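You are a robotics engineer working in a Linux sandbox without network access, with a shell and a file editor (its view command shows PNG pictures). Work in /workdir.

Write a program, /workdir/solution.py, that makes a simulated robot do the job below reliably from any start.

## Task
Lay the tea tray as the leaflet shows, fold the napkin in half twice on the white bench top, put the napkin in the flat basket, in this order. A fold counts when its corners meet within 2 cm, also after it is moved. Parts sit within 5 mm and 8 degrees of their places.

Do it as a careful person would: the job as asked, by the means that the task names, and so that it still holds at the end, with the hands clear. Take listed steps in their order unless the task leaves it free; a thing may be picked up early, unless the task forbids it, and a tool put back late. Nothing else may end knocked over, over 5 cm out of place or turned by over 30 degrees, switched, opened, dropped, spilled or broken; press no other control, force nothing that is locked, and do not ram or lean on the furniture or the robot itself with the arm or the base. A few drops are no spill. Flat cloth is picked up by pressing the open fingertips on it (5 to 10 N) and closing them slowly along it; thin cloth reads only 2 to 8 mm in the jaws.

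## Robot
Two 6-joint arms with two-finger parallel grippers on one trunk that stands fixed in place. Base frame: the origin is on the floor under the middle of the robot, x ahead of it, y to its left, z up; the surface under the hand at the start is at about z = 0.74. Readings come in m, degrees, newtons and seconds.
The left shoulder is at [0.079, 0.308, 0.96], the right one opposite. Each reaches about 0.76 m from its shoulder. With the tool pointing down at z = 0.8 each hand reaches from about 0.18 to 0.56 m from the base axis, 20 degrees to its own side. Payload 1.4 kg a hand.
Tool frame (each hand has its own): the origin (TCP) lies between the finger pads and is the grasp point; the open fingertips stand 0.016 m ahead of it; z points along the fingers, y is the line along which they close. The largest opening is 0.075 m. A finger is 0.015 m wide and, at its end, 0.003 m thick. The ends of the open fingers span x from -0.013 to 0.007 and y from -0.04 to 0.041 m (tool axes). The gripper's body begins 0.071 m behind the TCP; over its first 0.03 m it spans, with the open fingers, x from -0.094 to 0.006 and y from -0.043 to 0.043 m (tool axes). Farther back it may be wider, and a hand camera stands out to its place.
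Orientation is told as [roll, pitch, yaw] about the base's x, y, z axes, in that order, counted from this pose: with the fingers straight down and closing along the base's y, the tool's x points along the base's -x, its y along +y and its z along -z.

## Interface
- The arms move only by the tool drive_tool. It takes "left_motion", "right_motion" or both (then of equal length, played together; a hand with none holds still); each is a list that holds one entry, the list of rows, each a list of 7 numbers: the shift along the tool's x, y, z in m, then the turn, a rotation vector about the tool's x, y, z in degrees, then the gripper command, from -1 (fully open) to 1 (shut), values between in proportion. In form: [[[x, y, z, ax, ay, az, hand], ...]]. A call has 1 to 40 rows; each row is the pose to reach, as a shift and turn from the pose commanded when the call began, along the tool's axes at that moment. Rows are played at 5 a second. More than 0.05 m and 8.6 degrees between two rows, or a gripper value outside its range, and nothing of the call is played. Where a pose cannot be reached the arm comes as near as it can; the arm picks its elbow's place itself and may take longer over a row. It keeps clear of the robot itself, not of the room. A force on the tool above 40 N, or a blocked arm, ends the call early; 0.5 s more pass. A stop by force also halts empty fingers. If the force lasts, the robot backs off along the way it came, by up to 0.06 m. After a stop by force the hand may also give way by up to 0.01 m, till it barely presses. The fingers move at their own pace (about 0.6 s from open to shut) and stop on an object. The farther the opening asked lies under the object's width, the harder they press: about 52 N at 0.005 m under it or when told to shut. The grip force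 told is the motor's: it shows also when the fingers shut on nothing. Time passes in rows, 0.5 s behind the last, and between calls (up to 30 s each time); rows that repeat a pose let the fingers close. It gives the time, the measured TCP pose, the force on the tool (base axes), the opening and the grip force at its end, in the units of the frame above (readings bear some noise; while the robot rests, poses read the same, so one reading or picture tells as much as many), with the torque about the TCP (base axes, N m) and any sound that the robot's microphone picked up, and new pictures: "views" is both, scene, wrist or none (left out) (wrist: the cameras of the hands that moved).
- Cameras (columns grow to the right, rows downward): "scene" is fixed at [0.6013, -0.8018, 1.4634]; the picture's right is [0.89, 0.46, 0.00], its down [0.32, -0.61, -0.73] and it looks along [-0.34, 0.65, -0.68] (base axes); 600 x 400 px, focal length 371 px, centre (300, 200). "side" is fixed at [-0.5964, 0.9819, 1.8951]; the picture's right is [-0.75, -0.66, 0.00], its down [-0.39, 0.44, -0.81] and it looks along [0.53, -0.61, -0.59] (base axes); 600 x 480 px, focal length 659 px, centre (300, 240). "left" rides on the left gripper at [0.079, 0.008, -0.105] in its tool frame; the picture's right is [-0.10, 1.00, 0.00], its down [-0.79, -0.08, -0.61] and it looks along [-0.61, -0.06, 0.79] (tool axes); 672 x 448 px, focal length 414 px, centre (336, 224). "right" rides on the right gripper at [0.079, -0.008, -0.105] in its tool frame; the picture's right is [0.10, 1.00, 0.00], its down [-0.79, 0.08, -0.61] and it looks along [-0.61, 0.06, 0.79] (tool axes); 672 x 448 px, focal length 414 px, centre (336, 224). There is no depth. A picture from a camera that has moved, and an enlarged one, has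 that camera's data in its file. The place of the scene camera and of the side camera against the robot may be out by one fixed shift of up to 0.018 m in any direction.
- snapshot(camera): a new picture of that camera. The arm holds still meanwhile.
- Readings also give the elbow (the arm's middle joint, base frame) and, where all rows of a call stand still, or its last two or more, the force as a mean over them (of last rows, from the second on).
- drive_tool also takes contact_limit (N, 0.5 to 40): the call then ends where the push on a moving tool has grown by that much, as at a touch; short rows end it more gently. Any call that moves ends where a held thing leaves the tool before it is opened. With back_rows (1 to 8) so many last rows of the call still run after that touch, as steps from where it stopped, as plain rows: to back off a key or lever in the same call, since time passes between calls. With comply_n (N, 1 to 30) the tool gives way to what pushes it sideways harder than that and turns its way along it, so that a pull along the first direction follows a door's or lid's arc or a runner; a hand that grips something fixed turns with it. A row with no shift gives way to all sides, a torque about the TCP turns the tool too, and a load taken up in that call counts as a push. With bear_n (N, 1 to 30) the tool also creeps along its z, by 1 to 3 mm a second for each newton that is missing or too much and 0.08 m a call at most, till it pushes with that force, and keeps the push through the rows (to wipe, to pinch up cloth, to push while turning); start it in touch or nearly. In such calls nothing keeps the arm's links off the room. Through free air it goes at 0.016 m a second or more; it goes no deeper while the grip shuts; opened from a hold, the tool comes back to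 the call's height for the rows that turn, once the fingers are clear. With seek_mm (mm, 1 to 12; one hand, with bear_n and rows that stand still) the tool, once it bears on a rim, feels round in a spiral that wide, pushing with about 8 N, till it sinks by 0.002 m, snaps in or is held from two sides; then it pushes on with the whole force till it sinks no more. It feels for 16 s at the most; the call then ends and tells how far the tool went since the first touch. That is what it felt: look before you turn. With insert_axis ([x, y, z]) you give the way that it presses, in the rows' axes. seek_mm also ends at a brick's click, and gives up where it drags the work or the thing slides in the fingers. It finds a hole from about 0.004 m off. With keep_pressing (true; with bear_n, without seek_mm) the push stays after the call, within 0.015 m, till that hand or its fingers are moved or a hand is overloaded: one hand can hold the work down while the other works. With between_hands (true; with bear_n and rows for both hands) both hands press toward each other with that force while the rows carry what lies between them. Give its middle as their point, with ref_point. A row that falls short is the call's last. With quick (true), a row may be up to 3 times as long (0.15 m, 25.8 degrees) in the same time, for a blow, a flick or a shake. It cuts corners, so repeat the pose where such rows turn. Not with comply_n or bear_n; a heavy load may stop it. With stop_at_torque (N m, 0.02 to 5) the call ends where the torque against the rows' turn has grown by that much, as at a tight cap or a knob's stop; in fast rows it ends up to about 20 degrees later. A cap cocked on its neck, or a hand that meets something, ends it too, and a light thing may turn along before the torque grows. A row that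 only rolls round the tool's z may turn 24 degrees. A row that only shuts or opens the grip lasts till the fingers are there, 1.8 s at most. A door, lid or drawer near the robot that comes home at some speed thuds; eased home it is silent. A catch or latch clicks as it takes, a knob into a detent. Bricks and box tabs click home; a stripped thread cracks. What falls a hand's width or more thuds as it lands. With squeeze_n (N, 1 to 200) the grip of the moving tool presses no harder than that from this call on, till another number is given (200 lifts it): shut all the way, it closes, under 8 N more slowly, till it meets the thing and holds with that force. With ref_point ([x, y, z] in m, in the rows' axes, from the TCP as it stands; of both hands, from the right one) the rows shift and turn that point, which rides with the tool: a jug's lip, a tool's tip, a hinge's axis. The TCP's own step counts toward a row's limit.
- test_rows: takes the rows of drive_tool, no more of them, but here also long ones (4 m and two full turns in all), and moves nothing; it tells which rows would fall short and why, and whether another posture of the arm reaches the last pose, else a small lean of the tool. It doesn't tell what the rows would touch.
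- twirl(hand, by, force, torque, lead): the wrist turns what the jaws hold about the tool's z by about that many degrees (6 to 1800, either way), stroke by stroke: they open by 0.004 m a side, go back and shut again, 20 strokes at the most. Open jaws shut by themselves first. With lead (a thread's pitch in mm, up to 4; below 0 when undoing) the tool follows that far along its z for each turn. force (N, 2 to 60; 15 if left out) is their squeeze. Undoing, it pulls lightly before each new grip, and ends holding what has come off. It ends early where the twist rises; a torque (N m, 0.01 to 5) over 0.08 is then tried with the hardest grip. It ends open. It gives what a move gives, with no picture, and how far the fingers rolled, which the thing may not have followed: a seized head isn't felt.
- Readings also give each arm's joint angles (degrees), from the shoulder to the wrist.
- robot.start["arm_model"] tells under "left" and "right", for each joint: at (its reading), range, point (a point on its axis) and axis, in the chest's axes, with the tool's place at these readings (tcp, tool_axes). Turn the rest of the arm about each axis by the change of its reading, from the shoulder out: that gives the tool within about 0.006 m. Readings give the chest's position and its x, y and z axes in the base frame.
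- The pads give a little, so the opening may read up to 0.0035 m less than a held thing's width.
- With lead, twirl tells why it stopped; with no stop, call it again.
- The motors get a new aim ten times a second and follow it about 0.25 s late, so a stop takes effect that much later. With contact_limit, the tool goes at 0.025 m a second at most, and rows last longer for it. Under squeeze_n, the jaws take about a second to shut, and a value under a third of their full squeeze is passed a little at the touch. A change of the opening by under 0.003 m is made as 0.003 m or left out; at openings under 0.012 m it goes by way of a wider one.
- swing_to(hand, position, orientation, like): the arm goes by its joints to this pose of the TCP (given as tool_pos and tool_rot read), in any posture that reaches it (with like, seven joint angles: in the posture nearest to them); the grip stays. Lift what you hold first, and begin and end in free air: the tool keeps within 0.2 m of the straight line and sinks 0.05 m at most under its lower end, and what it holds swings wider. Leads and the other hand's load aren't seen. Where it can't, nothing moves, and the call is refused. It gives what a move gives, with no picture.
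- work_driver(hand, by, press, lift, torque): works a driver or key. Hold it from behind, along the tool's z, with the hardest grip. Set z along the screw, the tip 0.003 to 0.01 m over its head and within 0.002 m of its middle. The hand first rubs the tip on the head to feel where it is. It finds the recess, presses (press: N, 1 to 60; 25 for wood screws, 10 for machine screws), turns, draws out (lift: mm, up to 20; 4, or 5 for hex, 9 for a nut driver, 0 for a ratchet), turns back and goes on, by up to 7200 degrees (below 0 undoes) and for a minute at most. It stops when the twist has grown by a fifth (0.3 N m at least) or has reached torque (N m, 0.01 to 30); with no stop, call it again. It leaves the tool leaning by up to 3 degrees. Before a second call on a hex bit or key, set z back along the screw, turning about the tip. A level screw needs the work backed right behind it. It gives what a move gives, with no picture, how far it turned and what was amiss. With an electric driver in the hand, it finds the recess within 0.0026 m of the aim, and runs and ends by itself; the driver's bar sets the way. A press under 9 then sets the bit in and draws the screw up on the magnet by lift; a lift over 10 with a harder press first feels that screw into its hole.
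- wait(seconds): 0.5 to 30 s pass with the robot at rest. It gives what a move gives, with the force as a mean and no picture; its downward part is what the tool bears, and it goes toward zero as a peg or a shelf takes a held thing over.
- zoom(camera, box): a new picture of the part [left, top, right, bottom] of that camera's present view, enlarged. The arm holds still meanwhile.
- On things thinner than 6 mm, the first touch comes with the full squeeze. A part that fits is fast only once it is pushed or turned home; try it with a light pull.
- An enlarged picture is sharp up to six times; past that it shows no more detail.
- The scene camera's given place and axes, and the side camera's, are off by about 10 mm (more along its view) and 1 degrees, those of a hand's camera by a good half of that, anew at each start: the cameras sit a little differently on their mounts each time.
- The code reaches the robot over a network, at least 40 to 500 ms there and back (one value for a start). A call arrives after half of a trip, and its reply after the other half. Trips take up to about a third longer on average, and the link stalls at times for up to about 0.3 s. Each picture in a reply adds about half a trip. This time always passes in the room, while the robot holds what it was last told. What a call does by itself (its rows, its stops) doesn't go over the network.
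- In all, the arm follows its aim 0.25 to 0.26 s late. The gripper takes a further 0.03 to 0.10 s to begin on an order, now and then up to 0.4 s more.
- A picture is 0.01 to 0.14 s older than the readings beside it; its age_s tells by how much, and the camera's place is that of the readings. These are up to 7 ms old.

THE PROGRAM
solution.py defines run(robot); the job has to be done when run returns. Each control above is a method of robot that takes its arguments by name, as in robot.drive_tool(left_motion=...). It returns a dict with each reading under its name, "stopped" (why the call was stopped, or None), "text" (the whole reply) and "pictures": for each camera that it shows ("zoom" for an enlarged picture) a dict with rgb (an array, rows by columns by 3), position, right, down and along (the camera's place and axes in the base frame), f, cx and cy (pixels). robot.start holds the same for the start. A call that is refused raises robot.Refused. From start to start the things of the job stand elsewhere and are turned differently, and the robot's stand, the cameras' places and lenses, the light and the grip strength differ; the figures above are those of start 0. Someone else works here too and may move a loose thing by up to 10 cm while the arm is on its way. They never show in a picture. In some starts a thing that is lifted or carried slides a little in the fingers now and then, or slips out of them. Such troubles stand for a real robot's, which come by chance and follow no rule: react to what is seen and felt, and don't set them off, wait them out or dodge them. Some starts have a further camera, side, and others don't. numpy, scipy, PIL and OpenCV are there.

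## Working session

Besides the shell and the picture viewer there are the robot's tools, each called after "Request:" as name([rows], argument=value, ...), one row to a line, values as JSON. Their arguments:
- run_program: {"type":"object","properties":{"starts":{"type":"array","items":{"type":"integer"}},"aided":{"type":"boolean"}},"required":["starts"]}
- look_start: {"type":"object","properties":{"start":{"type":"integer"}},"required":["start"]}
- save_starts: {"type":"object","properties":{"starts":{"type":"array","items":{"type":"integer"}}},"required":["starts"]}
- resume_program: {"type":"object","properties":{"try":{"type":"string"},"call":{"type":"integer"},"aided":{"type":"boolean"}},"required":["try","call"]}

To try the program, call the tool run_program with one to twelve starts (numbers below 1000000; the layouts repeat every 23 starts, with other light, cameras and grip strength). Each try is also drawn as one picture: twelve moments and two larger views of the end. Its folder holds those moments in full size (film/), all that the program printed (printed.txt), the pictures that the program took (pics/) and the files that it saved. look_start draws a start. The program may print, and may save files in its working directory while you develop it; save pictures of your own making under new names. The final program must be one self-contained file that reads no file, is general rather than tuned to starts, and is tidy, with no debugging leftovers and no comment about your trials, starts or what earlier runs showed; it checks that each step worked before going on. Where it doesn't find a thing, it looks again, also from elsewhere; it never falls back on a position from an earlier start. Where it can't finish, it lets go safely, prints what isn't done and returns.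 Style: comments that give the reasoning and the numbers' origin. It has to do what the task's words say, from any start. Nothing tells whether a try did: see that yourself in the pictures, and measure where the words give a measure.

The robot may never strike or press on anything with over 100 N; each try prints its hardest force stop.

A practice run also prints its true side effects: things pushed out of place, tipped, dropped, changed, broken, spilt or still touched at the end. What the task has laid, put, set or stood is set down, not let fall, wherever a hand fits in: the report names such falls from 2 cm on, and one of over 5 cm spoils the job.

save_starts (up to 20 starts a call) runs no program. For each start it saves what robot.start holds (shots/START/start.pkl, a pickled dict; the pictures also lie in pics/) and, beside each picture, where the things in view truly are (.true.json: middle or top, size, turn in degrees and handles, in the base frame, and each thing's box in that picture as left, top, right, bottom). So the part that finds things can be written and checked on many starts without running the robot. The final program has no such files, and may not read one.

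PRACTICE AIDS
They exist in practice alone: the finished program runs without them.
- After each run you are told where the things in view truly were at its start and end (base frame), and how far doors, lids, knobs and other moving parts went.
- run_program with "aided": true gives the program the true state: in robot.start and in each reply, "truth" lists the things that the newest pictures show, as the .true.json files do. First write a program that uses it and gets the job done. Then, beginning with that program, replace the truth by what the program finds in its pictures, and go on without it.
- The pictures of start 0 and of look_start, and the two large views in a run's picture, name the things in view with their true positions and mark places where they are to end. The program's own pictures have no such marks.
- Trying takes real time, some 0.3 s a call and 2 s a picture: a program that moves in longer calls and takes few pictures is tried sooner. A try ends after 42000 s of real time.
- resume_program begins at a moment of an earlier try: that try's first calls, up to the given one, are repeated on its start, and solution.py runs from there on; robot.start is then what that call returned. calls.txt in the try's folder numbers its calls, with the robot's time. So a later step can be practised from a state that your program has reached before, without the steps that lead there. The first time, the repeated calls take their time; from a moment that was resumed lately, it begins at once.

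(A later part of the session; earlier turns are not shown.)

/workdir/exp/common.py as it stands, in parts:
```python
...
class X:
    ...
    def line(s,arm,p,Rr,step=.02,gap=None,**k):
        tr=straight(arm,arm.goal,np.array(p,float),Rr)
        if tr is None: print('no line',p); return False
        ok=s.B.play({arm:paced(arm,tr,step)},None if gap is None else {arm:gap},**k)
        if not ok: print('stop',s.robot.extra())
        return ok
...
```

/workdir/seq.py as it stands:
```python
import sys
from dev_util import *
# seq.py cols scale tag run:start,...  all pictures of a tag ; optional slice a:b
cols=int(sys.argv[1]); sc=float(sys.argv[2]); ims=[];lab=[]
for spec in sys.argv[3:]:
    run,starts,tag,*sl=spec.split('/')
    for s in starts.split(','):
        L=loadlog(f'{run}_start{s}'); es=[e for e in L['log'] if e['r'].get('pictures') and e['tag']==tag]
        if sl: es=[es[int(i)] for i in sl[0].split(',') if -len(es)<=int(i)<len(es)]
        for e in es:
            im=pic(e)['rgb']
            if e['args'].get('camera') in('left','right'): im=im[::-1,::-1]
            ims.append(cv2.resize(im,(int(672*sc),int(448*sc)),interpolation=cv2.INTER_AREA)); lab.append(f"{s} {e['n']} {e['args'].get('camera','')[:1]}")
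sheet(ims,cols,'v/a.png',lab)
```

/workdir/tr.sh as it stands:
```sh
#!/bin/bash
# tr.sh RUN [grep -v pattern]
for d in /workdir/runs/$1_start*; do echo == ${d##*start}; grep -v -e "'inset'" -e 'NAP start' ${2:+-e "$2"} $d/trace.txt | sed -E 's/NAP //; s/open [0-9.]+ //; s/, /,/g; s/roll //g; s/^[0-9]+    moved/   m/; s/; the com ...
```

View /workdir/v/a.png

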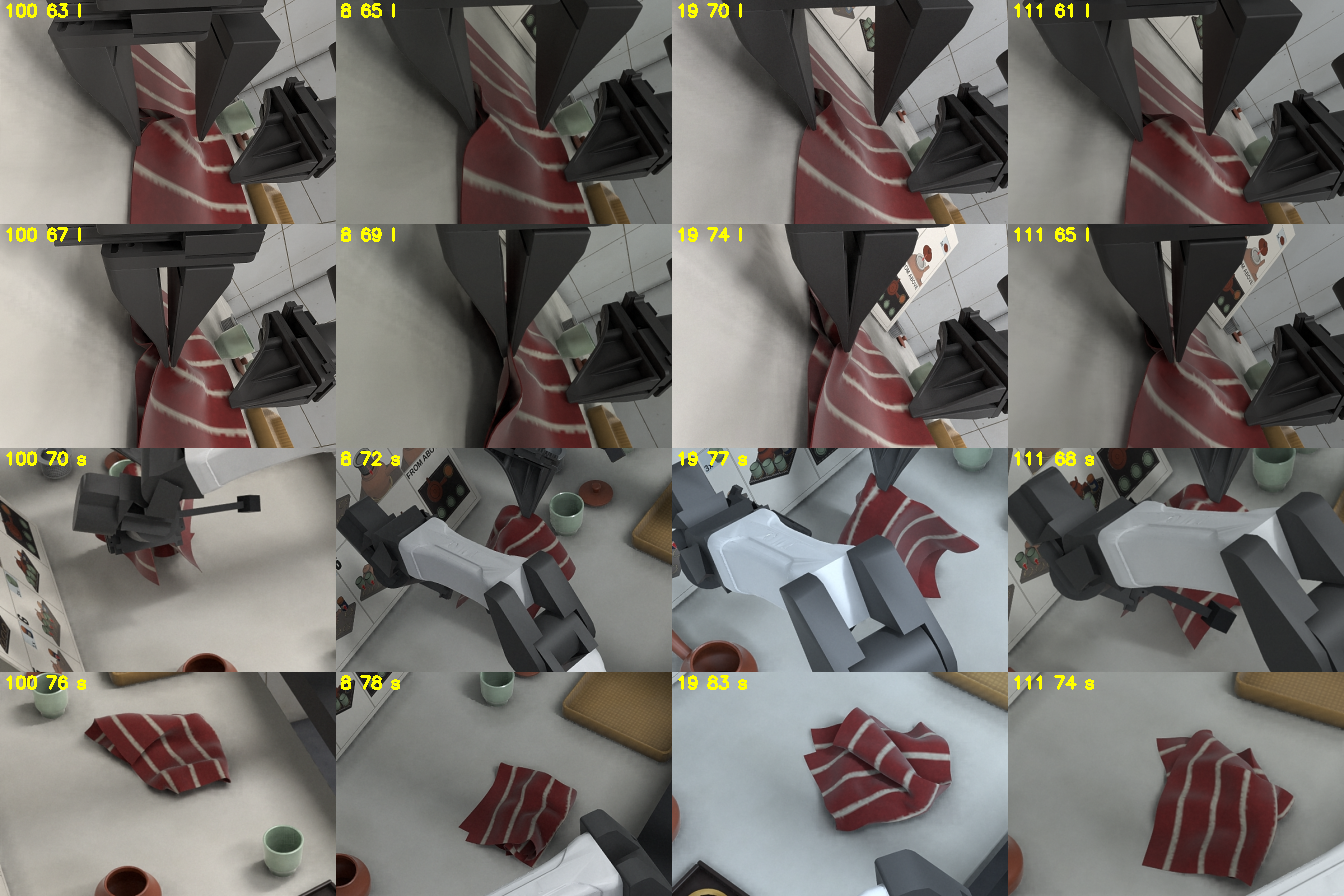

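```bash
cd /workdir
cat exp/x.py; ./tr.sh 034 'press\|shut l\| up \|touch\|FIRST\|SECOND' | head -120 | cut -c1-140
```

```text
STARTS='100 101 102 103 104 108 11 111 19 20'.split()
ARC=[(0,1),(.3,.87),(.6,.62),(.85,.33),(1,.1)]
def jaw(g):
    """toward the upper finger"""
    y=g.axes[:,1]; return y*np.sign(y[2])
def second_fold(room,f,kind,delta,shifts=(50,80,110)):
    A,B=room.body.arms[::f.mirror]; hA=133+delta; d=(28,38)[kind]; hB=152-d+delta; vB=(128,118)[kind]
    for shift in shifts:
        end=304-shift; apex=end-148; top=apex-58
        def tube(way,tilt,last,spin):
            op=f.grip(A,19,11,10,way,20,-tilt,90)
            st=[(.04,[op.shifted(-.02*f.v)]),(.04,[op]),(0.,[f.grip(A,28,20,45,way-10,35,-tilt*.8,65)]),(0.,[f.grip(A,50,45,80,-25,45,-10,35)])]+[(0.,[f.grip(A,70,62,96,w,l,0,0) for w,l in((-45,45),(-45,55),(-30,45))])]*3
            st+=[(0.,[f.grip(A,*((70,62,96),(55,48,72))[kind],w,l,0,0) for w,l in((-45,45),(-45,55),(-30,45))])]
            st+=[(0.,[f.grip(A,u,v,z,w+e,l+c,0,0) for e in (0,-15) for c in (0,-10)]) for u,v,z,w,l in (((60+top)/2,42,112,-25,50),(top,22,hA,-8,55))]
            st+=[(0.,[f.grip(A,apex+a*129,22,max(z*hA,22),0,l+c,last*s,-spin*s) for c in (0,-10,-20)]) for (a,z),l,s in zip(ARC,(55,55,52,48,45),(.1,.4,.7,.9,1))]
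            return abs(way)+tilt/2+abs(last)/2+(85-spin)/2,st+[(.03,[g.opened(.03).shifted(-.03*f.v+.006*UP) for g in st[-1][1]])]
        def hem(way,lean,sigma,tilt,last):
            if kind: g=f.grip(B,38,108,5,way,lean,0,90+sigma); to=g.shifted(.008*UP); g=g.shifted(.032*jaw(g))
            else: g=f.grip(B,30,118,19,way,lean,0,90+sigma); to=g.shifted(-.001*UP)
            out=g.shifted(-.045*f.u+(.015,.004)[kind]*UP)
            st=[(.064,[out.shifted(.05*UP-.02*f.u)])]*5+[(.064,[out]),(.064,[g]),(0.,[to])]
            st+=[(0.,[f.grip(B,u,v,z,90,l+c,-t,90+sigma) for t in (0,12,24) for c in (0,10,20)]) for u,v,z,l in (((25+top)/2,120,60,35),(top,vB,hB,20))]
            st+=[(0.,[f.grip(B,apex+a*(148-d),vB,max(z*hB,9),90,15+k*(last-15)+c,-tilt*t,90+sigma*(1-2*k)) for c in ((0,8,16,24) if k<1 else (0,)) for t in (k,.5+k/2,1,1.3)[:3+(k<1)]]) for (a,z),k in zip(ARC,(0,.15,.45,.85,1))]
            return abs(way-90)/2+abs(lean-(45,55)[kind])+abs(sigma-(40,15)[kind])/2+abs(tilt-(22,10)[kind])/3+abs(last+28),st+[(.016,[x.backed(.04) for x in st[-1][1]])]
        st=plan(room,[[tube(w,t,l,s) for s in (85,70,55) for w in(0,-15) for t in (12,25,35) for l in (0,-12,12)],[hem(w,l,s,t,e) for w in (90,70) for l in ((45,35),(55,45))[kind] for s in ((40,),(15,))[kind] for t in (10,22,34) for e in (-28,-18,-8,2)]])
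        if st and (st[-2][1].lean<rad(-5) or shift==shifts[-1]): return st,end
def fold2(robot,room,s,st,end,kind):
    B=room.body; A,H=B.arms; f=flap_of(s); d=lambda g:np.degrees(g[3:]).round().astype(int); F=np.c_[f.u,f.v,UP]*1e3
    trace('SECOND',kind,end,s.middle,'A',d(st[0][0]),d(st[-2][0]),'B',d(st[6][1]),d(st[-2][1]),'sp %d'%(plan.space*1e3))
    room.park(H)
    for drop in (.002,.004):
        a,lv=tube_grip(room,st[0][0],st[1][0].shifted(-drop*UP),.04)
        if A.gap>.0008: break
        trace('empty'); jaws(room,[a],[a.opened(.04)],.004,.04); move(room,[[a.opened(.04)],[a.opened(.04).shifted(.04*UP)]])
    else: raise Trouble('empty')
    st=[[x.shifted(lv*UP),y.shifted((room.floor[H]-BENCH+.001)*UP)] for x,y in st]
    move(room,[[a]]+[x[:1] for x in st[2:5]],.012); B.settle([A],.002,2); tell(robot,s,'fin')
    hover(room,st[4][1],.064); move(room,[st[4][1:],st[5][1:]],.012); B.settle([H],.0015,2); picture(robot,'enter',0,H); move(room,[st[5][1:],st[6][1:]],.008); B.settle([H],.0015,2)
    g=st[6][1]; move(room,[st[6],[st[7][0],g]],.012); shut(room,g,.064,st[7][1]); tell(robot,s,'grip')
    move(room,st[7:10],.012); tell(robot,s,'pull'); picture(robot,'flip',s.at(0,0,.04)); move(room,st[9:11],.012); C=tell(robot,s,'apex'); picture(robot,'flip',s.at(0,0,.04)); picture(robot,'grip',0,H); picture(robot,'grip',0,A)
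    local=(C[1:3].mean(0)-H.tips())@H.pose()[1]; trace('rel',*[((C[k]-H.tips())@H.pose()[1]*1e3).round() for k in (1,2)])
    if max(np.linalg.norm(C[k]-H.tips()) for k in (1,2))>.065: raise Trouble('no grip')
    b=st[-2][1]; X=unit(at_height(b.axes[:,0],0)); W=np.cross(UP,X); W*=np.sign(W@f.u); N=at_height(C[[0,3]].mean(0),0)
    byA=at_height(N-f.at(end,148,0),0); byB=at_height(N-b.tips-local[0]*X-np.hypot(*local[1:])*W,0); trace('aim',(byA@F).round()[:2],(byB@F).round()[:2])
    byA+=min(0,(byB-byA)@f.v+.004)*f.v*0+max(0,(b.tips+byB-st[-2][0].tips-byA)@f.v-.104)*f.v
    rest=[[x.shifted(byA),y.shifted(byB if k else byA)] for k,(x,y) in enumerate(st[10:-1])]
    move(room,[st[10]]+rest[:3],.01); tell(robot,s,'mid'); picture(robot,'mid',0,H); picture(robot,'mid',0,A); move(room,rest[2:]+rest[-1:],.008); down=rest[-1]; tell(robot,s,'down'); rep('miss',down); picture(robot,'down',f.at(end-70,70,20)); picture(robot,'down',0,H)
    a,=jaws(room,down[:1],[down[0].shifted(.008*jaw(down[0]))],.004,.02); out=a.shifted(-.035*f.v+.006*UP); move(room,[[a],[out]],.008); tell(robot,s,'A off')
    b=down[1]; wide=b.shifted(.004*jaw(b)); jaws(room,[b],[wide],.004,.016); tell(robot,s,'B open'); off=wide.shifted(.045*W+.01*UP) if kind else wide.backed(.045); move(room,[[wide],[off],[off.shifted(.03*UP+.01*f.v)]],.008)
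    room.park(H); room.park(A); C=tell(robot,s,'PACKET'); trace('max %d'%(cdist(C,C).max()*1e3)); picture(robot,'packet',f.at(end-70,70,20))
@guarded
def run(robot,room,n):
    i=STARTS.index(n); kind,delta=i%2,(0,0,10,10,-10,-10,0,0,5,5)[i]; C=nap(robot); napkin=Strip(C.mean(0),heading((C[[3,2]]-C[[0,1]]).mean(0)))
    for strip in strips(room,napkin)[:150]:
        st=first_fold(room,napkin,strip); two=st and second_fold(room,flap_of(strip),kind,delta)
        if two: break
    else: raise Trouble('no plan')
    trace('FIRST',strip.middle,strip.way); centre_fold(robot,room,st,strip); s=strip_now(robot); tell(robot,s,'F1')
    st=second_fold(room,flap_of(s),kind,delta)
    if not st:
        trace('moved plan'); st=[[g._replace(tips=s.middle+about_z(s.way-strip.way)@(g.tips-strip.middle),way=g.way+s.way-strip.way) for g in gs] for gs in two[0]],two[1]
    fold2(robot,room,s,*st,kind); carry(robot,room,s,.06)
== 100
14 draw [27,23,16,27]
20 F1 bR[2,146,1] tR[-1,150,2] bL[304,149,1] tL[302,147,2] 40.3 39.6
30 empty
45 empty
47 GAVE UP empty ['run2222','run2317','fold22290']
== 101
14 draw [27,23,18,26]
20 F1 bR[3,145,1] tR[0,151,2] bL[305,148,1] tL[300,148,1] 40.3 40.0
36 fin bR[3,106,1] tR[0,110,3] bL[302,150,1] tL[297,151,1] 1.8 75.0
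45 grip bR[15,98,1] tR[48,124,6] bL[303,146,1] tL[297,147,1] 1.8 1.6
46 pull bR[-19,66,35] tR[47,136,104] bL[233,102,1] tL[228,103,1] 1.8 1.6
48 apex bR[37,59,27] tR[104,137,107] bL[233,102,1] tL[228,103,1] 1.6 1.6
51 rel [35.,-101.,64.] [-19.,2.,5.]
51 GAVE UP no grip ['run2222','run2317','fold22297']
== 102
15 draw [28,23,24,21]
21 F1 bR[4,142,1] tR[-2,154,1] bL[306,143,1] tL[300,153,1] 40.5 40.2
32 fin bR[3,118,4] tR[-1,124,4] bL[305,144,1] tL[298,153,1] 1.8 75.0
42 grip bR[18,141,25] tR[12,145,26] bL[305,144,1] tL[298,153,1] 1.8 2.1
43 pull bR[-27,143,139] tR[-32,148,141] bL[194,102,1] tL[187,113,1] 1.8 2.1
45 apex bR[32,142,142] tR[27,148,145] bL[194,102,1] tL[187,113,1] 1.8 2.1
48 rel [-21.,4.,-11.] [-27.,5.,-15.]
48 aim [-4.,-40.] [-2.,-29.]
49 mid bR[111,120,97] tR[111,125,102] bL[185,106,1] tL[176,116,1] 1.8 2.1
52 down bR[176,115,35] tR[179,117,39] bL[195,110,1] tL[187,120,1] 1.8 2.1
52 miss l [-2.9,1.3,-2.5] 3.0 0.0018 r [2.5,0.5,6.7] 2.0 0.0021
56 A off bR[176,115,35] tR[179,116,39] bL[195,110,1] tL[187,120,1] 20.4 2.1
57 B open bR[173,121,29] tR[173,119,31] bL[195,110,1] tL[187,120,1] 20.4 15.9
60 PACKET bR[181,123,22] tR[188,124,20] bL[195,110,1] tL[188,120,1] 74.7 75.0
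60 max 28
72 LIFT 2.4 [4,-13,0] [7,-12,7] [4,-11,19] max 22 [201.,339.,1.]
74 rim [10,-11,0] [11,-9,6] [8,-6,20] max 22 [69.,186.,1.]
76 laid [10,-15,0] [-2,17,0] [2,-6,6] max 34 [74.,67.,5.]
80 BASKET [10,-15,0] [-2,17,0] [2,-5,6] max 34 [74.,67.,5.]
== 103
15 draw [28,23,20,26]
21 F1 bR[3,137,1] tR[-1,159,1] bL[306,141,1] tL[300,155,1] 39.8 39.8
37 fin bR[3,126,5] tR[-2,145,17] bL[304,142,1] tL[296,158,1] 2.0 74.9
47 grip bR[11,136,27] tR[3,149,29] bL[304,142,1] tL[297,158,1] 2.0 2.0
48 pull bR[-1,140,148] tR[-6,152,154] bL[213,125,1] tL[204,141,1] 2.0 2.0
50 apex bR[59,140,151] tR[55,151,157] bL[212,125,1] tL[204,141,1] 2.0 2.0
53 rel [-27.,-0.,-33.] [-38.,0.,-41.]
53 aim [-16.,-15.] [-24.,-4.]
54 mid bR[117,132,113] tR[116,141,121] bL[211,126,1] tL[203,141,1] 2.0 2.0
57 down bR[175,122,52] tR[180,130,60] bL[222,123,1] tL[214,139,1] 2.0 2.0
57 miss l [4.9,-0.8,3.2] 2.6 0.002 r [1.5,6.9,3.3] 0.9 0.002
61 A off bR[174,125,53] tR[179,131,61] bL[222,123,1] tL[214,139,1] 19.5 2.0
62 B open bR[173,137,40] tR[183,132,58] bL[222,123,1] tL[214,139,1] 19.5 16.4
65 PACKET bR[202,144,2] tR[226,140,1] bL[222,123,1] tL[214,139,1] 74.9 74.9
65 max 28
76 LIFT 2.3 [14,-9,0] [16,-6,0] [20,-33,2] max 38 [172.,335.,1.]
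78 rim [16,-7,0] [17,-4,0] [27,-31,0] max 41 [40.,201.,1.]
80 laid [13,-4,0] [15,-4,0] [27,-31,1] max 41 [40.,85.,5.]
84 BASKET [13,-3,0] [15,-4,0] [27,-31,1] max 41 [40.,85.,5.]
== 104
15 draw [25,25,19,26]
21 F1 bR[3,146,1] tR[-1,150,2] bL[305,149,1] tL[301,147,2] 40.1 40.3
36 fin bR[2,135,12] tR[3,146,19] bL[304,149,1] tL[299,147,2] 1.8 75.1
47 grip bR[3,135,14] tR[0,136,18] bL[298,152,1] tL[295,150,2] 1.8 2.2
48 pull bR[-6,145,116] tR[-8,147,121] bL[235,124,1] tL[232,123,2] 2.0 2.2
50 apex bR[51,145,120] tR[50,146,125] bL[236,124,1] tL[232,123,2] 2.0 2.2
53 rel [-36.,-2.,-19.] [-36.,-2.,-24.]
53 aim [10.,-24.] [-3.,-16.]
54 mid bR[142,137,87] tR[144,136,93] bL[232,126,1] tL[229,124,2] 1.8 2.2
57 down bR[222,119,34] tR[222,116,37] bL[250,115,1] tL[246,114,2] 1.8 2.2
57 miss l [5.7,-0.1,5.8] 0.5 0.0018 r [5.5,12.8,3.9] 4.8 0.0022
61 A off bR[223,123,34] tR[222,120,37] bL[250,118,1] tL[246,118,2] 20.3 2.2
62 B open bR[216,129,33] tR[223,123,34] bL[249,120,1] tL[245,119,2] 20.3 16.0
65 PACKET bR[219,123,22] tR[230,106,28] bL[243,116,1] tL[240,115,2] 74.9 74.9
65 max 32
80 LIFT 2.5 [-1,-3,1] [-21,-5,2] [4,-31,1] max 35 [226.,390.,1.]
82 rim [-1,-3,1] [-16,-5,2] [11,-29,0] max 35 [68.,200.,1.]
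84 laid [-2,-3,1] [-5,-7,2] [9,-27,3] max 28 [70.,82.,5.]
88 BASKET [-2,-3,1] [-5,-7,2] [8,-28,3] max 29 [70.,82.,5.]
== 108
16 draw [25,24,25,20]
22 F1 bR[2,145,1] tR[-1,151,2] bL[305,150,1] tL[302,146,2] 40.0 40.3
22 moved plan
36 fin bR[2,126,6] tR[0,131,6] bL[304,150,1] tL[301,147,2] 1.9 75.0
47 grip bR[40,120,31] tR[12,140,37] bL[305,150,1] tL[302,146,2] 1.9 2.3
48 pull bR[13,125,105] tR[2,153,120] bL[231,117,1] tL[226,113,2] 1.9 2.3
50 apex bR[73,125,108] tR[62,151,124] bL[230,117,1] tL[225,113,2] 1.9 2.3
53 rel [-10.,-1.,-2.] [-37.,-0.,-21.]
53 aim [3.,-33.] [23.,-22.]
54 mid bR[160,99,67] tR[159,123,88] bL[219,120,1] tL[214,115,2] 1.9 2.3
57 down bR[206,98,18] tR[218,115,41] bL[225,119,1] tL[220,113,2] 1.9 2.3
57 miss l [0.8,2.4,3.4] 0.9 0.0019 r [1.,5.8,5.] 2.2 0.0023
61 A off bR[206,98,18] tR[218,115,41] bL[225,119,1] tL[220,114,2] 19.9 2.3
62 B open bR[202,105,22] tR[223,117,35] bL[225,119,1] tL[220,114,2] 19.9 16.3
65 PACKET bR[253,107,11] tR[266,110,1] bL[226,119,1] tL[222,113,2] 75.0 74.6
65 max 44
78 LIFT 2.2 [-8,-3,1] [1,37,0] [-7,25,10] max 41 [218.,354.,1.]
80 rim [-6,-4,1] [-5,37,0] [-11,25,10] max 41 [84.,164.,1.]
82 laid [-8,1,1] [-10,40,0] [-16,31,10] max 40 [84.,44.,5.]
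86 BASKET [-8,1,1] [-10,40,0] [-16,31,10] max 40 [84.,44.,5.]
== 11
15 draw [26,25,25,20]
21 F1 bR[3,142,1] tR[-1,154,1] bL[305,144,1] tL[301,152,1] 40.3 40.3
37 fin bR[3,121,6] tR[-1,130,14] bL[304,144,1] tL[298,153,1] 1.8 74.9
49 grip bR[16,138,24] tR[9,143,28] bL[305,145,1] tL[298,154,1] 1.8 2.1
50 pull bR[-27,136,130] tR[-33,142,136] bL[202,106,1] tL[195,115,1] 1.8 2.1
52 apex bR[32,135,135] tR[27,141,141] bL[203,105,1] tL[197,115,1] 1.8 2.1
55 rel [-16.,0.,-12.] [-23.,1.,-19.]
55 aim [6.,-38.] [9.,-22.]
56 mid bR[120,124,94] tR[120,128,102] bL[198,107,1] tL[191,116,1] 1.8 2.1
59 down bR[183,119,34] tR[187,119,41] bL[200,102,1] tL[194,111,1] 1.8 2.1
59 miss l [1.6,0.4,2.9] 1.1 0.0018 r [1.1,3.3,6.6] 1.8 0.0021
63 A off bR[183,120,34] tR[187,120,41] bL[201,103,1] tL[194,112,1] 20.3 2.1
64 B open bR[179,136,26] tR[192,126,33] bL[201,104,1] tL[194,113,1] 20.3 15.4
67 PACKET bR[186,138,1] tR[209,122,1] bL[201,104,1] tL[194,114,1] 74.5 74.9
67 max 36
78 LIFT 2.1 [8,-6,0] [17,14,0] [24,-15,0] max 29 [175.,314.,1.]
80 rim [6,-6,0] [18,13,0] [21,-15,2] max 28 [64.,189.,1.]
82 laid [5,-7,0] [19,14,0] [20,-14,4] max 28 [65.,72.,5.]
86 BASKET [5,-7,0] [19,14,0] [20,-13,4] max 27 [65.,72.,5.]
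== 111
2 GAVE UP no plan ['run2222','run2312']
== 19
15 draw [28,23,19,26]
```

```bash
cd /workdir && cat exp/r.py | cut -c1-260 | sed -n 1,78p; ./tr.sh 028 'press\|shut l\|touch\|FIRST' | grep -i '==\|up\|second\|F2\|pack\|hang\|variant' | cut -c1-120 | head -70
```

```text
def looks(room):
    for a in room.body.arms: room.body.look(a)
def layers(robot,label,order,u):
    """corners from the top layer down: how far each is toward the hand / to the left of the top one"""
    C=nap(robot); d=(C[order]-C[order[0]])*1e3
    trace(label,'u',(d[1:]@u).round().astype(int),'v',(d[1:]@np.cross(UP,u)).round().astype(int),*(['z',(d[1:,2]).round().astype(int)] if label.startswith('hang') else []),'max %d'%(cdist(C,C).max()*1e3)); return C
def path(kind,r,L=.133):
    t=rad(r); H=L+.014-.03*np.sin(t)**2; back=.03*np.sin(t)
    if kind=='base': w=[(L+.034-back,H),(L+.019-back,H-.01),(L-.006-back,H-.02),(L-.041-back,H-.048),(.025,.042),(.01,.02),(0,.012)]
    if kind=='long': w=[(.225,H),(.21,H-.012),(.18,H-.027),(.125,H-.055),(.06,.04),(.02,.02),(0,.012)]
    return w
def run(robot):
    robot,room,n=setup(robot); B=room.body; X,Y=flat(0),flat(np.pi/2)
    V=dict(lift=None,gap=64,force=10,squeeze=30,ih=24,ic=15)
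    V.update({'100':{},'102':dict(force=5),'103':dict(gap=70),'104':dict(gap=70,force=5),'106':dict(squeeze=7),'108':dict(gap=60,ih=15,force=8),'111':dict(lift=25,force=8),'112':dict(lift=25,gap=55,force=8),
              '21':dict(lift=45,force=8),'19':dict(lift=0,force=8),'11':dict(force=16),'8':dict(ih=34)}.get(n,{})); trace(V)
    nap.ang=0.
    try:
        robot.tag='f1'; C=nap(robot,'start'); c=C.mean(0)
        st,mid,al,d=plan_first(room,c,heading((C[[3,2]]-C[[0,1]]).mean(0)),.152-.03,(-1,)); u=d*flat(al)
        ps=pinch_up(room,st[0],.055); st=floored(room,st); move(room,[ps]+st[1:5],.014); nap.ang=al; move(room,st[4:],.012)
        ps=let_go(room,st[-1],u,.007); C=nap(robot,'FOLD1')
        robot.tag='f2'; gap,ih,ic=V['gap']/1e3,V['ih']/1e3,V['ic']/1e3
        v=unit(at_height((C[[0,3]]-C[[1,2]]).mean(0),0)); u=d*np.cross(v,UP); c=C[[3,2]].mean(0)+(ih+.148-ic)/2*u; half=(.148-ic-ih)/2
        a2=heading(v)-np.pi/2-np.sign(al)*np.pi/2; crease=int(u@flat(a2+np.pi/2)<0); order=[1,2,3,0] if al<0 else [0,3,2,1]; order=order[::-1]
        lays=[('base',20,.012),('base',40,.012),('base',40,.04),('long',40,.012),('base',48,.012)]; st=None
        for drop,E in product(range(3),sorted((np.array([x,y,BENCH]) for x in(.345,.36,.375) for y in np.arange(-.12,.1,.02)),key=lambda E:abs(E[1]+.02)+abs(E[0]-.33))):
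            use=[l for l in lays if not(drop>0 and l[0]=='long') and not(drop>1 and l[1]==20)]
            if free_room(room,E+(.12 if drop==0 else .085)*X,0,np.array([.14 if drop==0 else .1,.08]),.22)<.01 or any(apart(p.place,E+.15*X)<.1 for p in room.parts): continue
            marks=[(at_height(c,BENCH+.001),a2,(0,)),(at_height(c,BENCH+.07),a2,FREE),(at_height(c,BENCH+.147),a2,FREE),(at_height((c+E+.15*X)/2,BENCH+.147),a2/2,(20,0,34))]
            for kind,r,_ in use: marks+=[(E+a*X+z*UP,0.,(r,)) for a,z in path(kind,r)]
            if not plan(room,[marks[0],marks[4],marks[-1]],half,gap): continue
            st=plan(room,marks,half,gap)
            if st: break
        else: raise Trouble('no plan 2')
        trace('SECOND',E,[round(np.degrees(p.tilt)) for p in st[0]],'hem hand',['right','left'][crease],'drop',drop); nap.ang=a2
        if V['lift'] is None: ps=pinch_up(room,st[0],gap,V['force'],V['squeeze'])
        else:
            approach(room,st[0],gap,False); one,two=[st[0][crease]],[st[0][1-crease]]
            descend(room,one); one=nip(room,one,V['force']); high=move(room,[one,raised(one,V['lift']/1e3-.011)],.006); nap(robot,'tent'); B.look(two[0].arm)
            descend(room,two); two=nip(room,two,V['force']); one=move(room,[high,one],.006); ps=(one+two)[::1-2*crease]
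        nap(robot,'pinched'); looks(room); st=floored(room,st); u=-X
        ps=move(room,[ps]+st[1:4],.014); nap.ang=0.
        for k,(kind,r,step) in enumerate(use):
            way=st[4+7*k:11+7*k]
            if k: ps=move(room,[ps,[p._replace(tips=(p.tips+q.tips)/2+.03*UP,roll=q.roll) for p,q in zip(ps,way[0])]],.02)
            move(room,[ps,way[0],way[0]],.02); robot.last=B.take(robot.wait(seconds=.6)); C=layers(robot,'hang%d'%r,order,u)
            if k==0 and cdist(C,C).max()>.07: looks(room); raise Trouble('bad hang')
            if k==len(use)-1: looks(room)
            ps=move(room,way,step); layers(robot,'  laid %s %d %d'%(kind,r,step*1e3),order,u)
        def release(ps,u,gap=.03):
            wide=[p.shifted(gap/2*(abs(np.sin(p.roll))*UP-np.cos(p.roll)*u)) for p in ps]
            move(room,[ps,wide],count=4,gaps={p.arm:np.linspace(.012,gap,4) for p in ps})
            off=[p.shifted(.032*(abs(np.sin(p.roll))*u+np.cos(p.roll)*UP)) for p in wide]; return move(room,[wide,off,raised(off,.03)],.008)
        release(ps,u); C=layers(robot,'FOLD2',order,u); looks(room)
        room.park(B.left); room.peer(B.right,E+.06*X,40,0,.28)
        robot.tag='b'; gap=.065; hem=C.mean(0)-.148*X+(2*crease-1)*-.075*Y; trace('hem',(hem-E)*1e3)
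        ps=leaned(room,[pinch_at(B.right,at_height(hem+X*(gap/2-.008),BENCH+.001),X,rad(2))],gap=gap); ps=pinch_up(room,ps,gap); layers(robot,'pinched',order,u); B.look(B.right)
        b=room.basket; L=.13; p=ps[0]; u=min((s*b.axes[:,i] for s in(1,-1) for i in(0,1)),key=lambda v:v[1]); order=order[::-1]
        q=p._replace(yaw=p.yaw+wrapped(heading(u)-heading(p.inward)),tilt=0.); end=at_height(b.place,room.floor[q.arm])+(L-.074)*u; G=room.gauge(B.right)
        rim=[(.195,L+.012),(.16,L+.008),(.12,L-.005),(.08,.095),(.04,.06),(.012,.036),(0,.024)]; direct=[(L+.005,L+.055),(L-.01,L+.005),(L-.03,L-.012),(L-.06,L-.04),(.012,.036),(0,.024)]
        ps=move(room,[[p],[p.shifted(.05*UP+.03*X)],[p.shifted((L+.03)*UP+.07*X)._replace(roll=rad(18))]],.014); trace('THIRD',u)
        for k,(name,w,r) in enumerate((('rim',rim,0),('direct',direct,45),('rim',rim,45))):
            for tilt in (0,12,24):
                way=[[q._replace(tips=end-(a-.03*np.sin(rad(r))*(z>.09))*u+(z-.015*(r>0)*(z>.09))*UP,roll=-rad(r),tilt=rad(tilt))] for a,z in w]
                if all(x is not None and x[2]>rad(38) and G(x,0.)>.002 for x in (y[0].posture() for y in way)): break
            else: trace('skip',name,r); continue
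            up=[way[0][0]._replace(tips=at_height(way[0][0].tips,BENCH+L+.05))]
            move(room,[ps]+([[ps[0]._replace(tips=at_height(ps[0].tips-.08*u,BENCH+L+.05))]] if k else [])+[up,way[0],way[0]],.02); robot.last=B.take(robot.wait(seconds=.6)); layers(robot,'hang%d'%r,order,u)
            move(room,way[:4],.012)
            if k!=1: B.look(B.right)
            ps=move(room,way[3:],.012); C=layers(robot,'  laid %s %d'%(name,r),order,u)
        release(ps,u); C=layers(robot,'BASKET',order,u); trace('at',((C.mean(0)-b.place)@np.c_[u,np.cross(UP,u)]*1e3).round())
        room.peer(B.right,room.basket.place,30,0,.3)
    except Trouble as e: print('GAVE UP',robot.tag,e); trace('GAVE UP',e)
    except Exception:
        import traceback; trace(traceback.format_exc()); print('CRASH')
    finally: save_room(robot,room)
== 100
14 up [0.002,0.0018]
18 GAVE UP stopped
== 102
15 up [0.0018,0.0018]
20 SECOND [0.345,-0.02,0.74] [24,32] hem hand right drop 0
32 up [0.0018,0.0033]
37 hang20 u [-17,8,3] v [-8,-15,15] z [7,2,2] max 30
41 hang40 u [-2,19,13] v [-7,-5,21] z [9,-2,2] max 32
45 hang40 u [-1,24,15] v [-6,-2,25] z [10,-2,3] max 35
49 hang40 u [1,17,12] v [-7,-4,26] z [9,-2,2] max 35
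53 hang48 u [0,20,15] v [-6,1,28] z [10,-3,3] max 37
73 up [0.0042]
77 hang0 u [0,23,16] v [15,15,15] z [-7,34,17] max 47
82 hang45 u [-1,36,-2] v [-24,9,5] z [-14,48,13] max 78
86 hang45 u [-13,20,-3] v [-49,-3,-7] z [-10,33,1] max 71
== 103
15 up [0.002,0.002]
20 SECOND [0.345,-0.02,0.74] [24,32] hem hand left drop 0
34 up [0.0039,0.002]
39 hang20 u [10,27,73] v [-83,-71,-11] z [38,22,0] max 102
41 GAVE UP bad hang
== 104
15 up [0.002,0.0018]
20 SECOND [0.345,-0.02,0.74] [24,32] hem hand left drop 0
35 up [0.002,0.0]
40 hang20 u [42,6,166] v [-84,-21,-60] z [72,25,0] max 176
42 GAVE UP bad hang
== 106
15 up [0.0023,0.0017]
20 SECOND [0.345,0.,0.74] [24,32] hem hand left drop 0
34 up [0.002,0.0026]
36 GAVE UP the left arm does not reach that far
== 108
15 up [0.0019,0.002]
20 SECOND [0.345,-0.02,0.74] [24,24] hem hand left drop 0
33 up [0.0019,0.0019]
38 hang20 u [-12,-10,51] v [-53,-71,13] z [22,16,0] max 105
40 GAVE UP bad hang
== 11
15 up [0.0018,0.0018]
20 SECOND [0.345,-0.02,0.74] [24,32] hem hand right drop 0
33 up [0.0018,0.0018]
38 hang20 u [34,46,129] v [75,84,-26] z [22,9,0] max 140
40 GAVE UP bad hang
== 111
16 up [0.0024,0.0019]
21 SECOND [0.345,-0.02,0.74] [24,32] hem hand left drop 0
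38 up [0.0]
49 up [0.0026]
55 hang20 u [11,24,-2] v [-29,5,-20] z [13,-21,-39] max 54
59 hang40 u [11,21,17] v [-15,16,-22] z [7,-32,-40] max 50
63 hang40 u [13,30,30] v [-12,18,-18] z [7,-34,-43] max 55
67 hang40 u [13,4,-15] v [-12,14,-20] z [5,-31,-39] max 52
71 hang48 u [11,8,-17] v [-9,20,-17] z [4,-37,-40] max 52
92 up [0.0026]
96 hang0 u [-53,-29,-17] v [-19,12,-6] z [29,44,36] max 63
101 hang45 u [-5,31,21] v [-1,4,-18] z [44,37,33] max 48
105 hang45 u [-49,-15,-20] v [24,30,4] z [23,16,10] max 59
== 112
14 up [0.0021,0.0021]
19 SECOND [0.345,-0.08,0.74] [24,24] hem hand left drop 0
34 up [0.0]
45 up [0.0021]
51 hang20 u [-13,9,-19] v [-9,1,-23] z [10,7,3] max 37
55 hang40 u [-17,5,-22] v [-11,-4,-31] z [10,9,8] max 38
59 hang40 u [-10,15,-16] v [-7,11,-30] z [9,2,7] max 51
63 hang40 u [-16,14,-20] v [-6,14,-26] z [9,1,7] max 52
67 hang48 u [-11,23,-9] v [-10,24,-25] z [9,-4,2] max 58
88 up [0.0025]
```

```bash
cd /workdir && python3 seq.py 3 0.66 034/102,11,104/down/0 034/102,11,104/packet 034/103,19,20/packet
```

```text
(no output)
```

View /workdir/v/a.png

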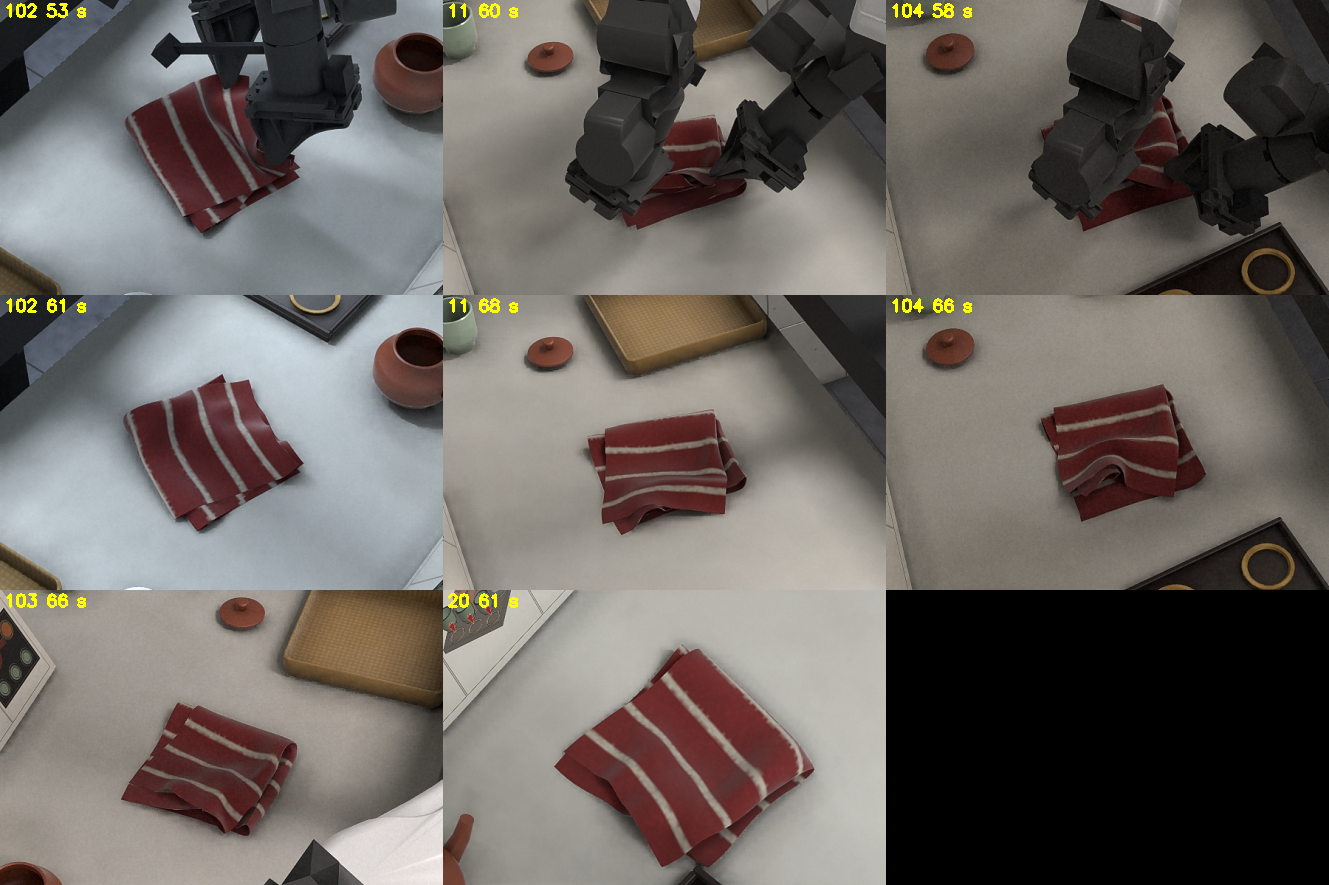

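```bash
cd /workdir && python3 seq.py 3 0.66 034/102,11,104/enter 034/102,11,104/flip/0 034/102,11,104/flip/1;  ./tr.sh 034 'press\|shut l\| up \|touch\|FIRST' | grep 'SECOND\|==' | cut -c1-150 | head -20
```

```text
== 100
20 SECOND 0 194 [0.413,0.005,0.74] A [20,-35,90] [45,-12,-85] B [35,0,130] [-8,-22,50] sp 24
== 101
20 SECOND 1 254 [0.424,-0.134,0.74] A [20,-35,90] [45,0,-70] B [55,0,105] [-8,-10,75] sp 9
== 102
21 SECOND 0 194 [0.414,0.039,0.74] A [20,-25,90] [45,0,-85] B [35,0,130] [2,-22,50] sp 31
== 103
21 SECOND 1 224 [0.414,-0.009,0.74] A [20,-12,90] [45,-12,-85] B [55,0,105] [-8,-22,75] sp 17
== 104
21 SECOND 0 224 [0.431,-0.055,0.74] A [20,-12,90] [45,-12,-85] B [45,0,130] [-8,-22,50] sp 19
== 108
22 SECOND 1 224 [0.446,-0.053,0.74] A [20,-25,90] [45,0,-85] B [55,0,105] [-8,-22,75] sp 16
== 11
21 SECOND 0 194 [0.428,-0.007,0.74] A [20,-25,90] [45,0,-70] B [35,0,130] [-8,-22,50] sp 19
== 111
== 19
21 SECOND 0 194 [0.444,-0.039,0.74] A [20,-35,90] [45,-12,-85] B [35,0,130] [-8,-22,50] sp 21
== 20
20 SECOND 1 224 [0.489,-0.053,0.74] A [20,-25,90] [45,-12,-85] B [45,0,105] [-8,-34,75] sp 9
```

View /workdir/v/a.png

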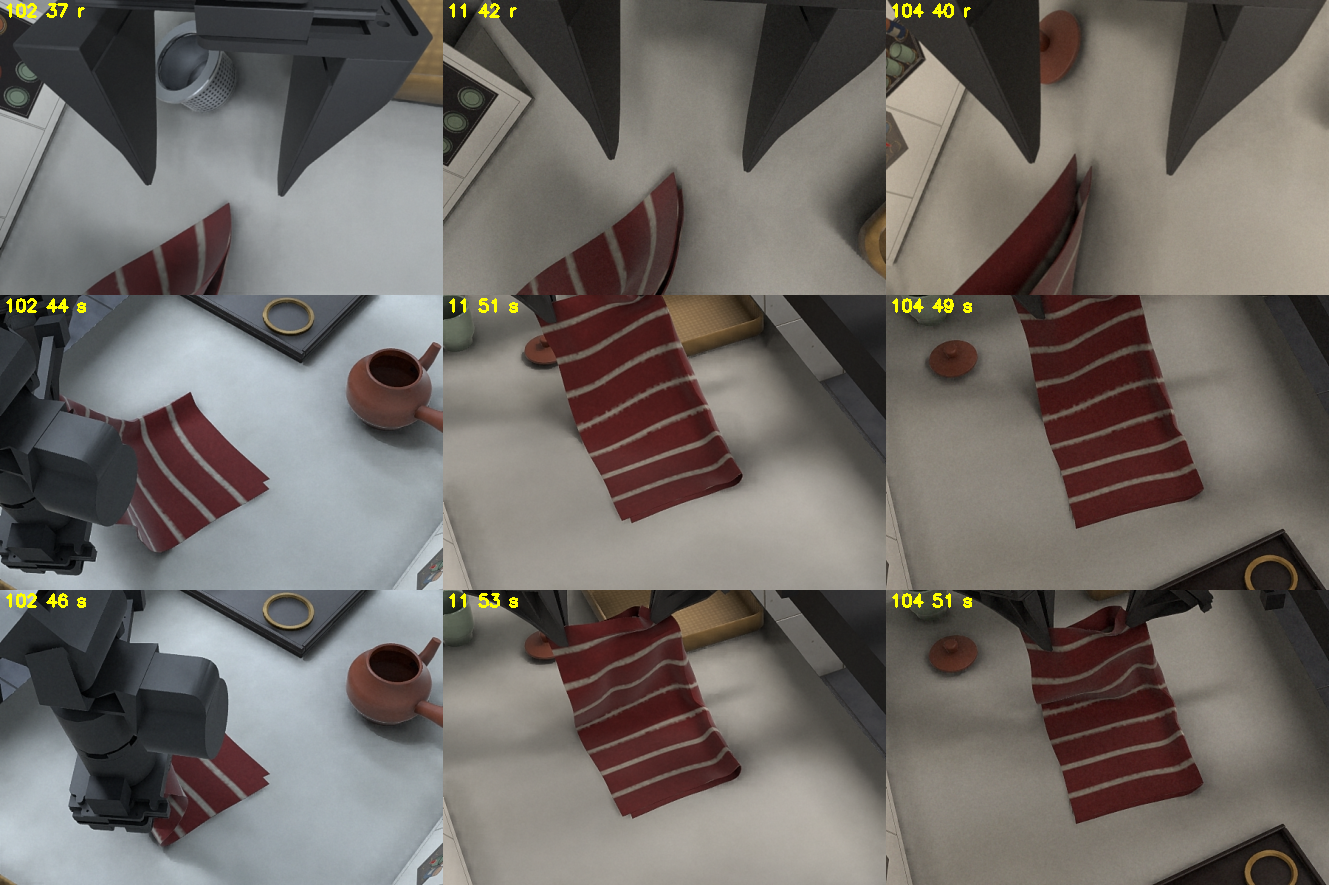

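```bash
cd /workdir
grep -n "BASKET_\|class Basket" src/*.py | head; sed -n '/^class Basket/,/^def /p' src/35_calibrate.py | head -50; python3 seq.py 2 0.8 035/8/basket 034/11/basket
```

```text
src/35_calibrate.py:17:BASKET_HALF, BASKET_FLOOR, BASKET_RIM = 0.0955, BENCH + 0.004, BENCH + 0.028
src/35_calibrate.py:180:class Basket(Landmark):
src/35_calibrate.py:190:            out = abs(local).max(axis=-1) - BASKET_HALF
src/35_calibrate.py:203:        points = outward * BASKET_HALF + way * np.tile(np.linspace(-0.08, 0.08, 30), 4)[:, None]
src/35_calibrate.py:204:        points[:, 2] = BASKET_RIM - BENCH - 0.004 * (outward @ seen.place > BASKET_HALF)
src/50_room.py:68:                   in ((self.tray, TRAY_HALF, TRAY_RIM), (self.basket, BASKET_HALF, BASKET_RIM)) if thing]
src/70_tray.py:70:                      for thing, half in ((room.tray, TRAY_HALF), (room.basket, BASKET_HALF))], axis=0) - part.kind.shape.radius
class Basket(Landmark):
    reaches = (22, 10, 5, 3)

    @classmethod
    def search(cls, view, yaws=range(-45, 45, 5)):
        """Best match of a tan square in this view: (score up to 1, basket)."""
        grid = grid_over([0.0, -0.9], [0.8, 0.5], SEARCH_STEP)
        tan = view.from_above(ramp(goldness(view) / view.colour.max(axis=2), 0.12, 0.22), grid, BENCH + 0.016)

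        def score_for(local):
            out = abs(local).max(axis=-1) - BASKET_HALF
            return (tan, out < 0), (-0.7 * tan, (out > 0.008) & (out < 0.024))
        return cls.best_match(grid, yaws, (1.05,), score_for)

    @staticmethod
    def rough_change(seen, leeway):
        return np.zeros(6)

    @staticmethod
    def measure(seen, reach):
        """Find the outline of the overhanging rim; seen from outside, that is its lower edge, 4 mm down."""
        outward = np.repeat([flat(angle) for angle in np.arange(4) * np.pi / 2], 30, axis=0)
        way = np.cross(UP, outward)
        points = outward * BASKET_HALF + way * np.tile(np.linspace(-0.08, 0.08, 30), 4)[:, None]
        points[:, 2] = BASKET_RIM - BENCH - 0.004 * (outward @ seen.place > BASKET_HALF)
        pixels, normals = seen.edge(points, way, outward)
        steps, places = across(pixels, normals, reach + 2)
        tan = sample(goldness(seen), places)
        beyond = np.maximum.accumulate(tan[:, ::-1], axis=1)[:, ::-1]
        at, drop = peak_of(np.where(beyond[:, 4:] < 0.6 * tan[:, :-4].max(axis=1, keepdims=True),
                                    tan[:, :-4] - tan[:, 4:], 0))
        good = (drop > 0.05) & seen.shows(places).all(axis=1)
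        if (good.reshape(4, -1).sum(axis=1) >= 8).sum() < 3:
            raise Trouble('too little of the basket in view')
        found = pixels + normals * (steps[0] + 0.5 * at + 1)[:, None]
        return lambda view: ((view.pixels(points) - found) * normals).sum(axis=1)[good] / 0.7


def fit_arm(arm, sightings, loose):
```

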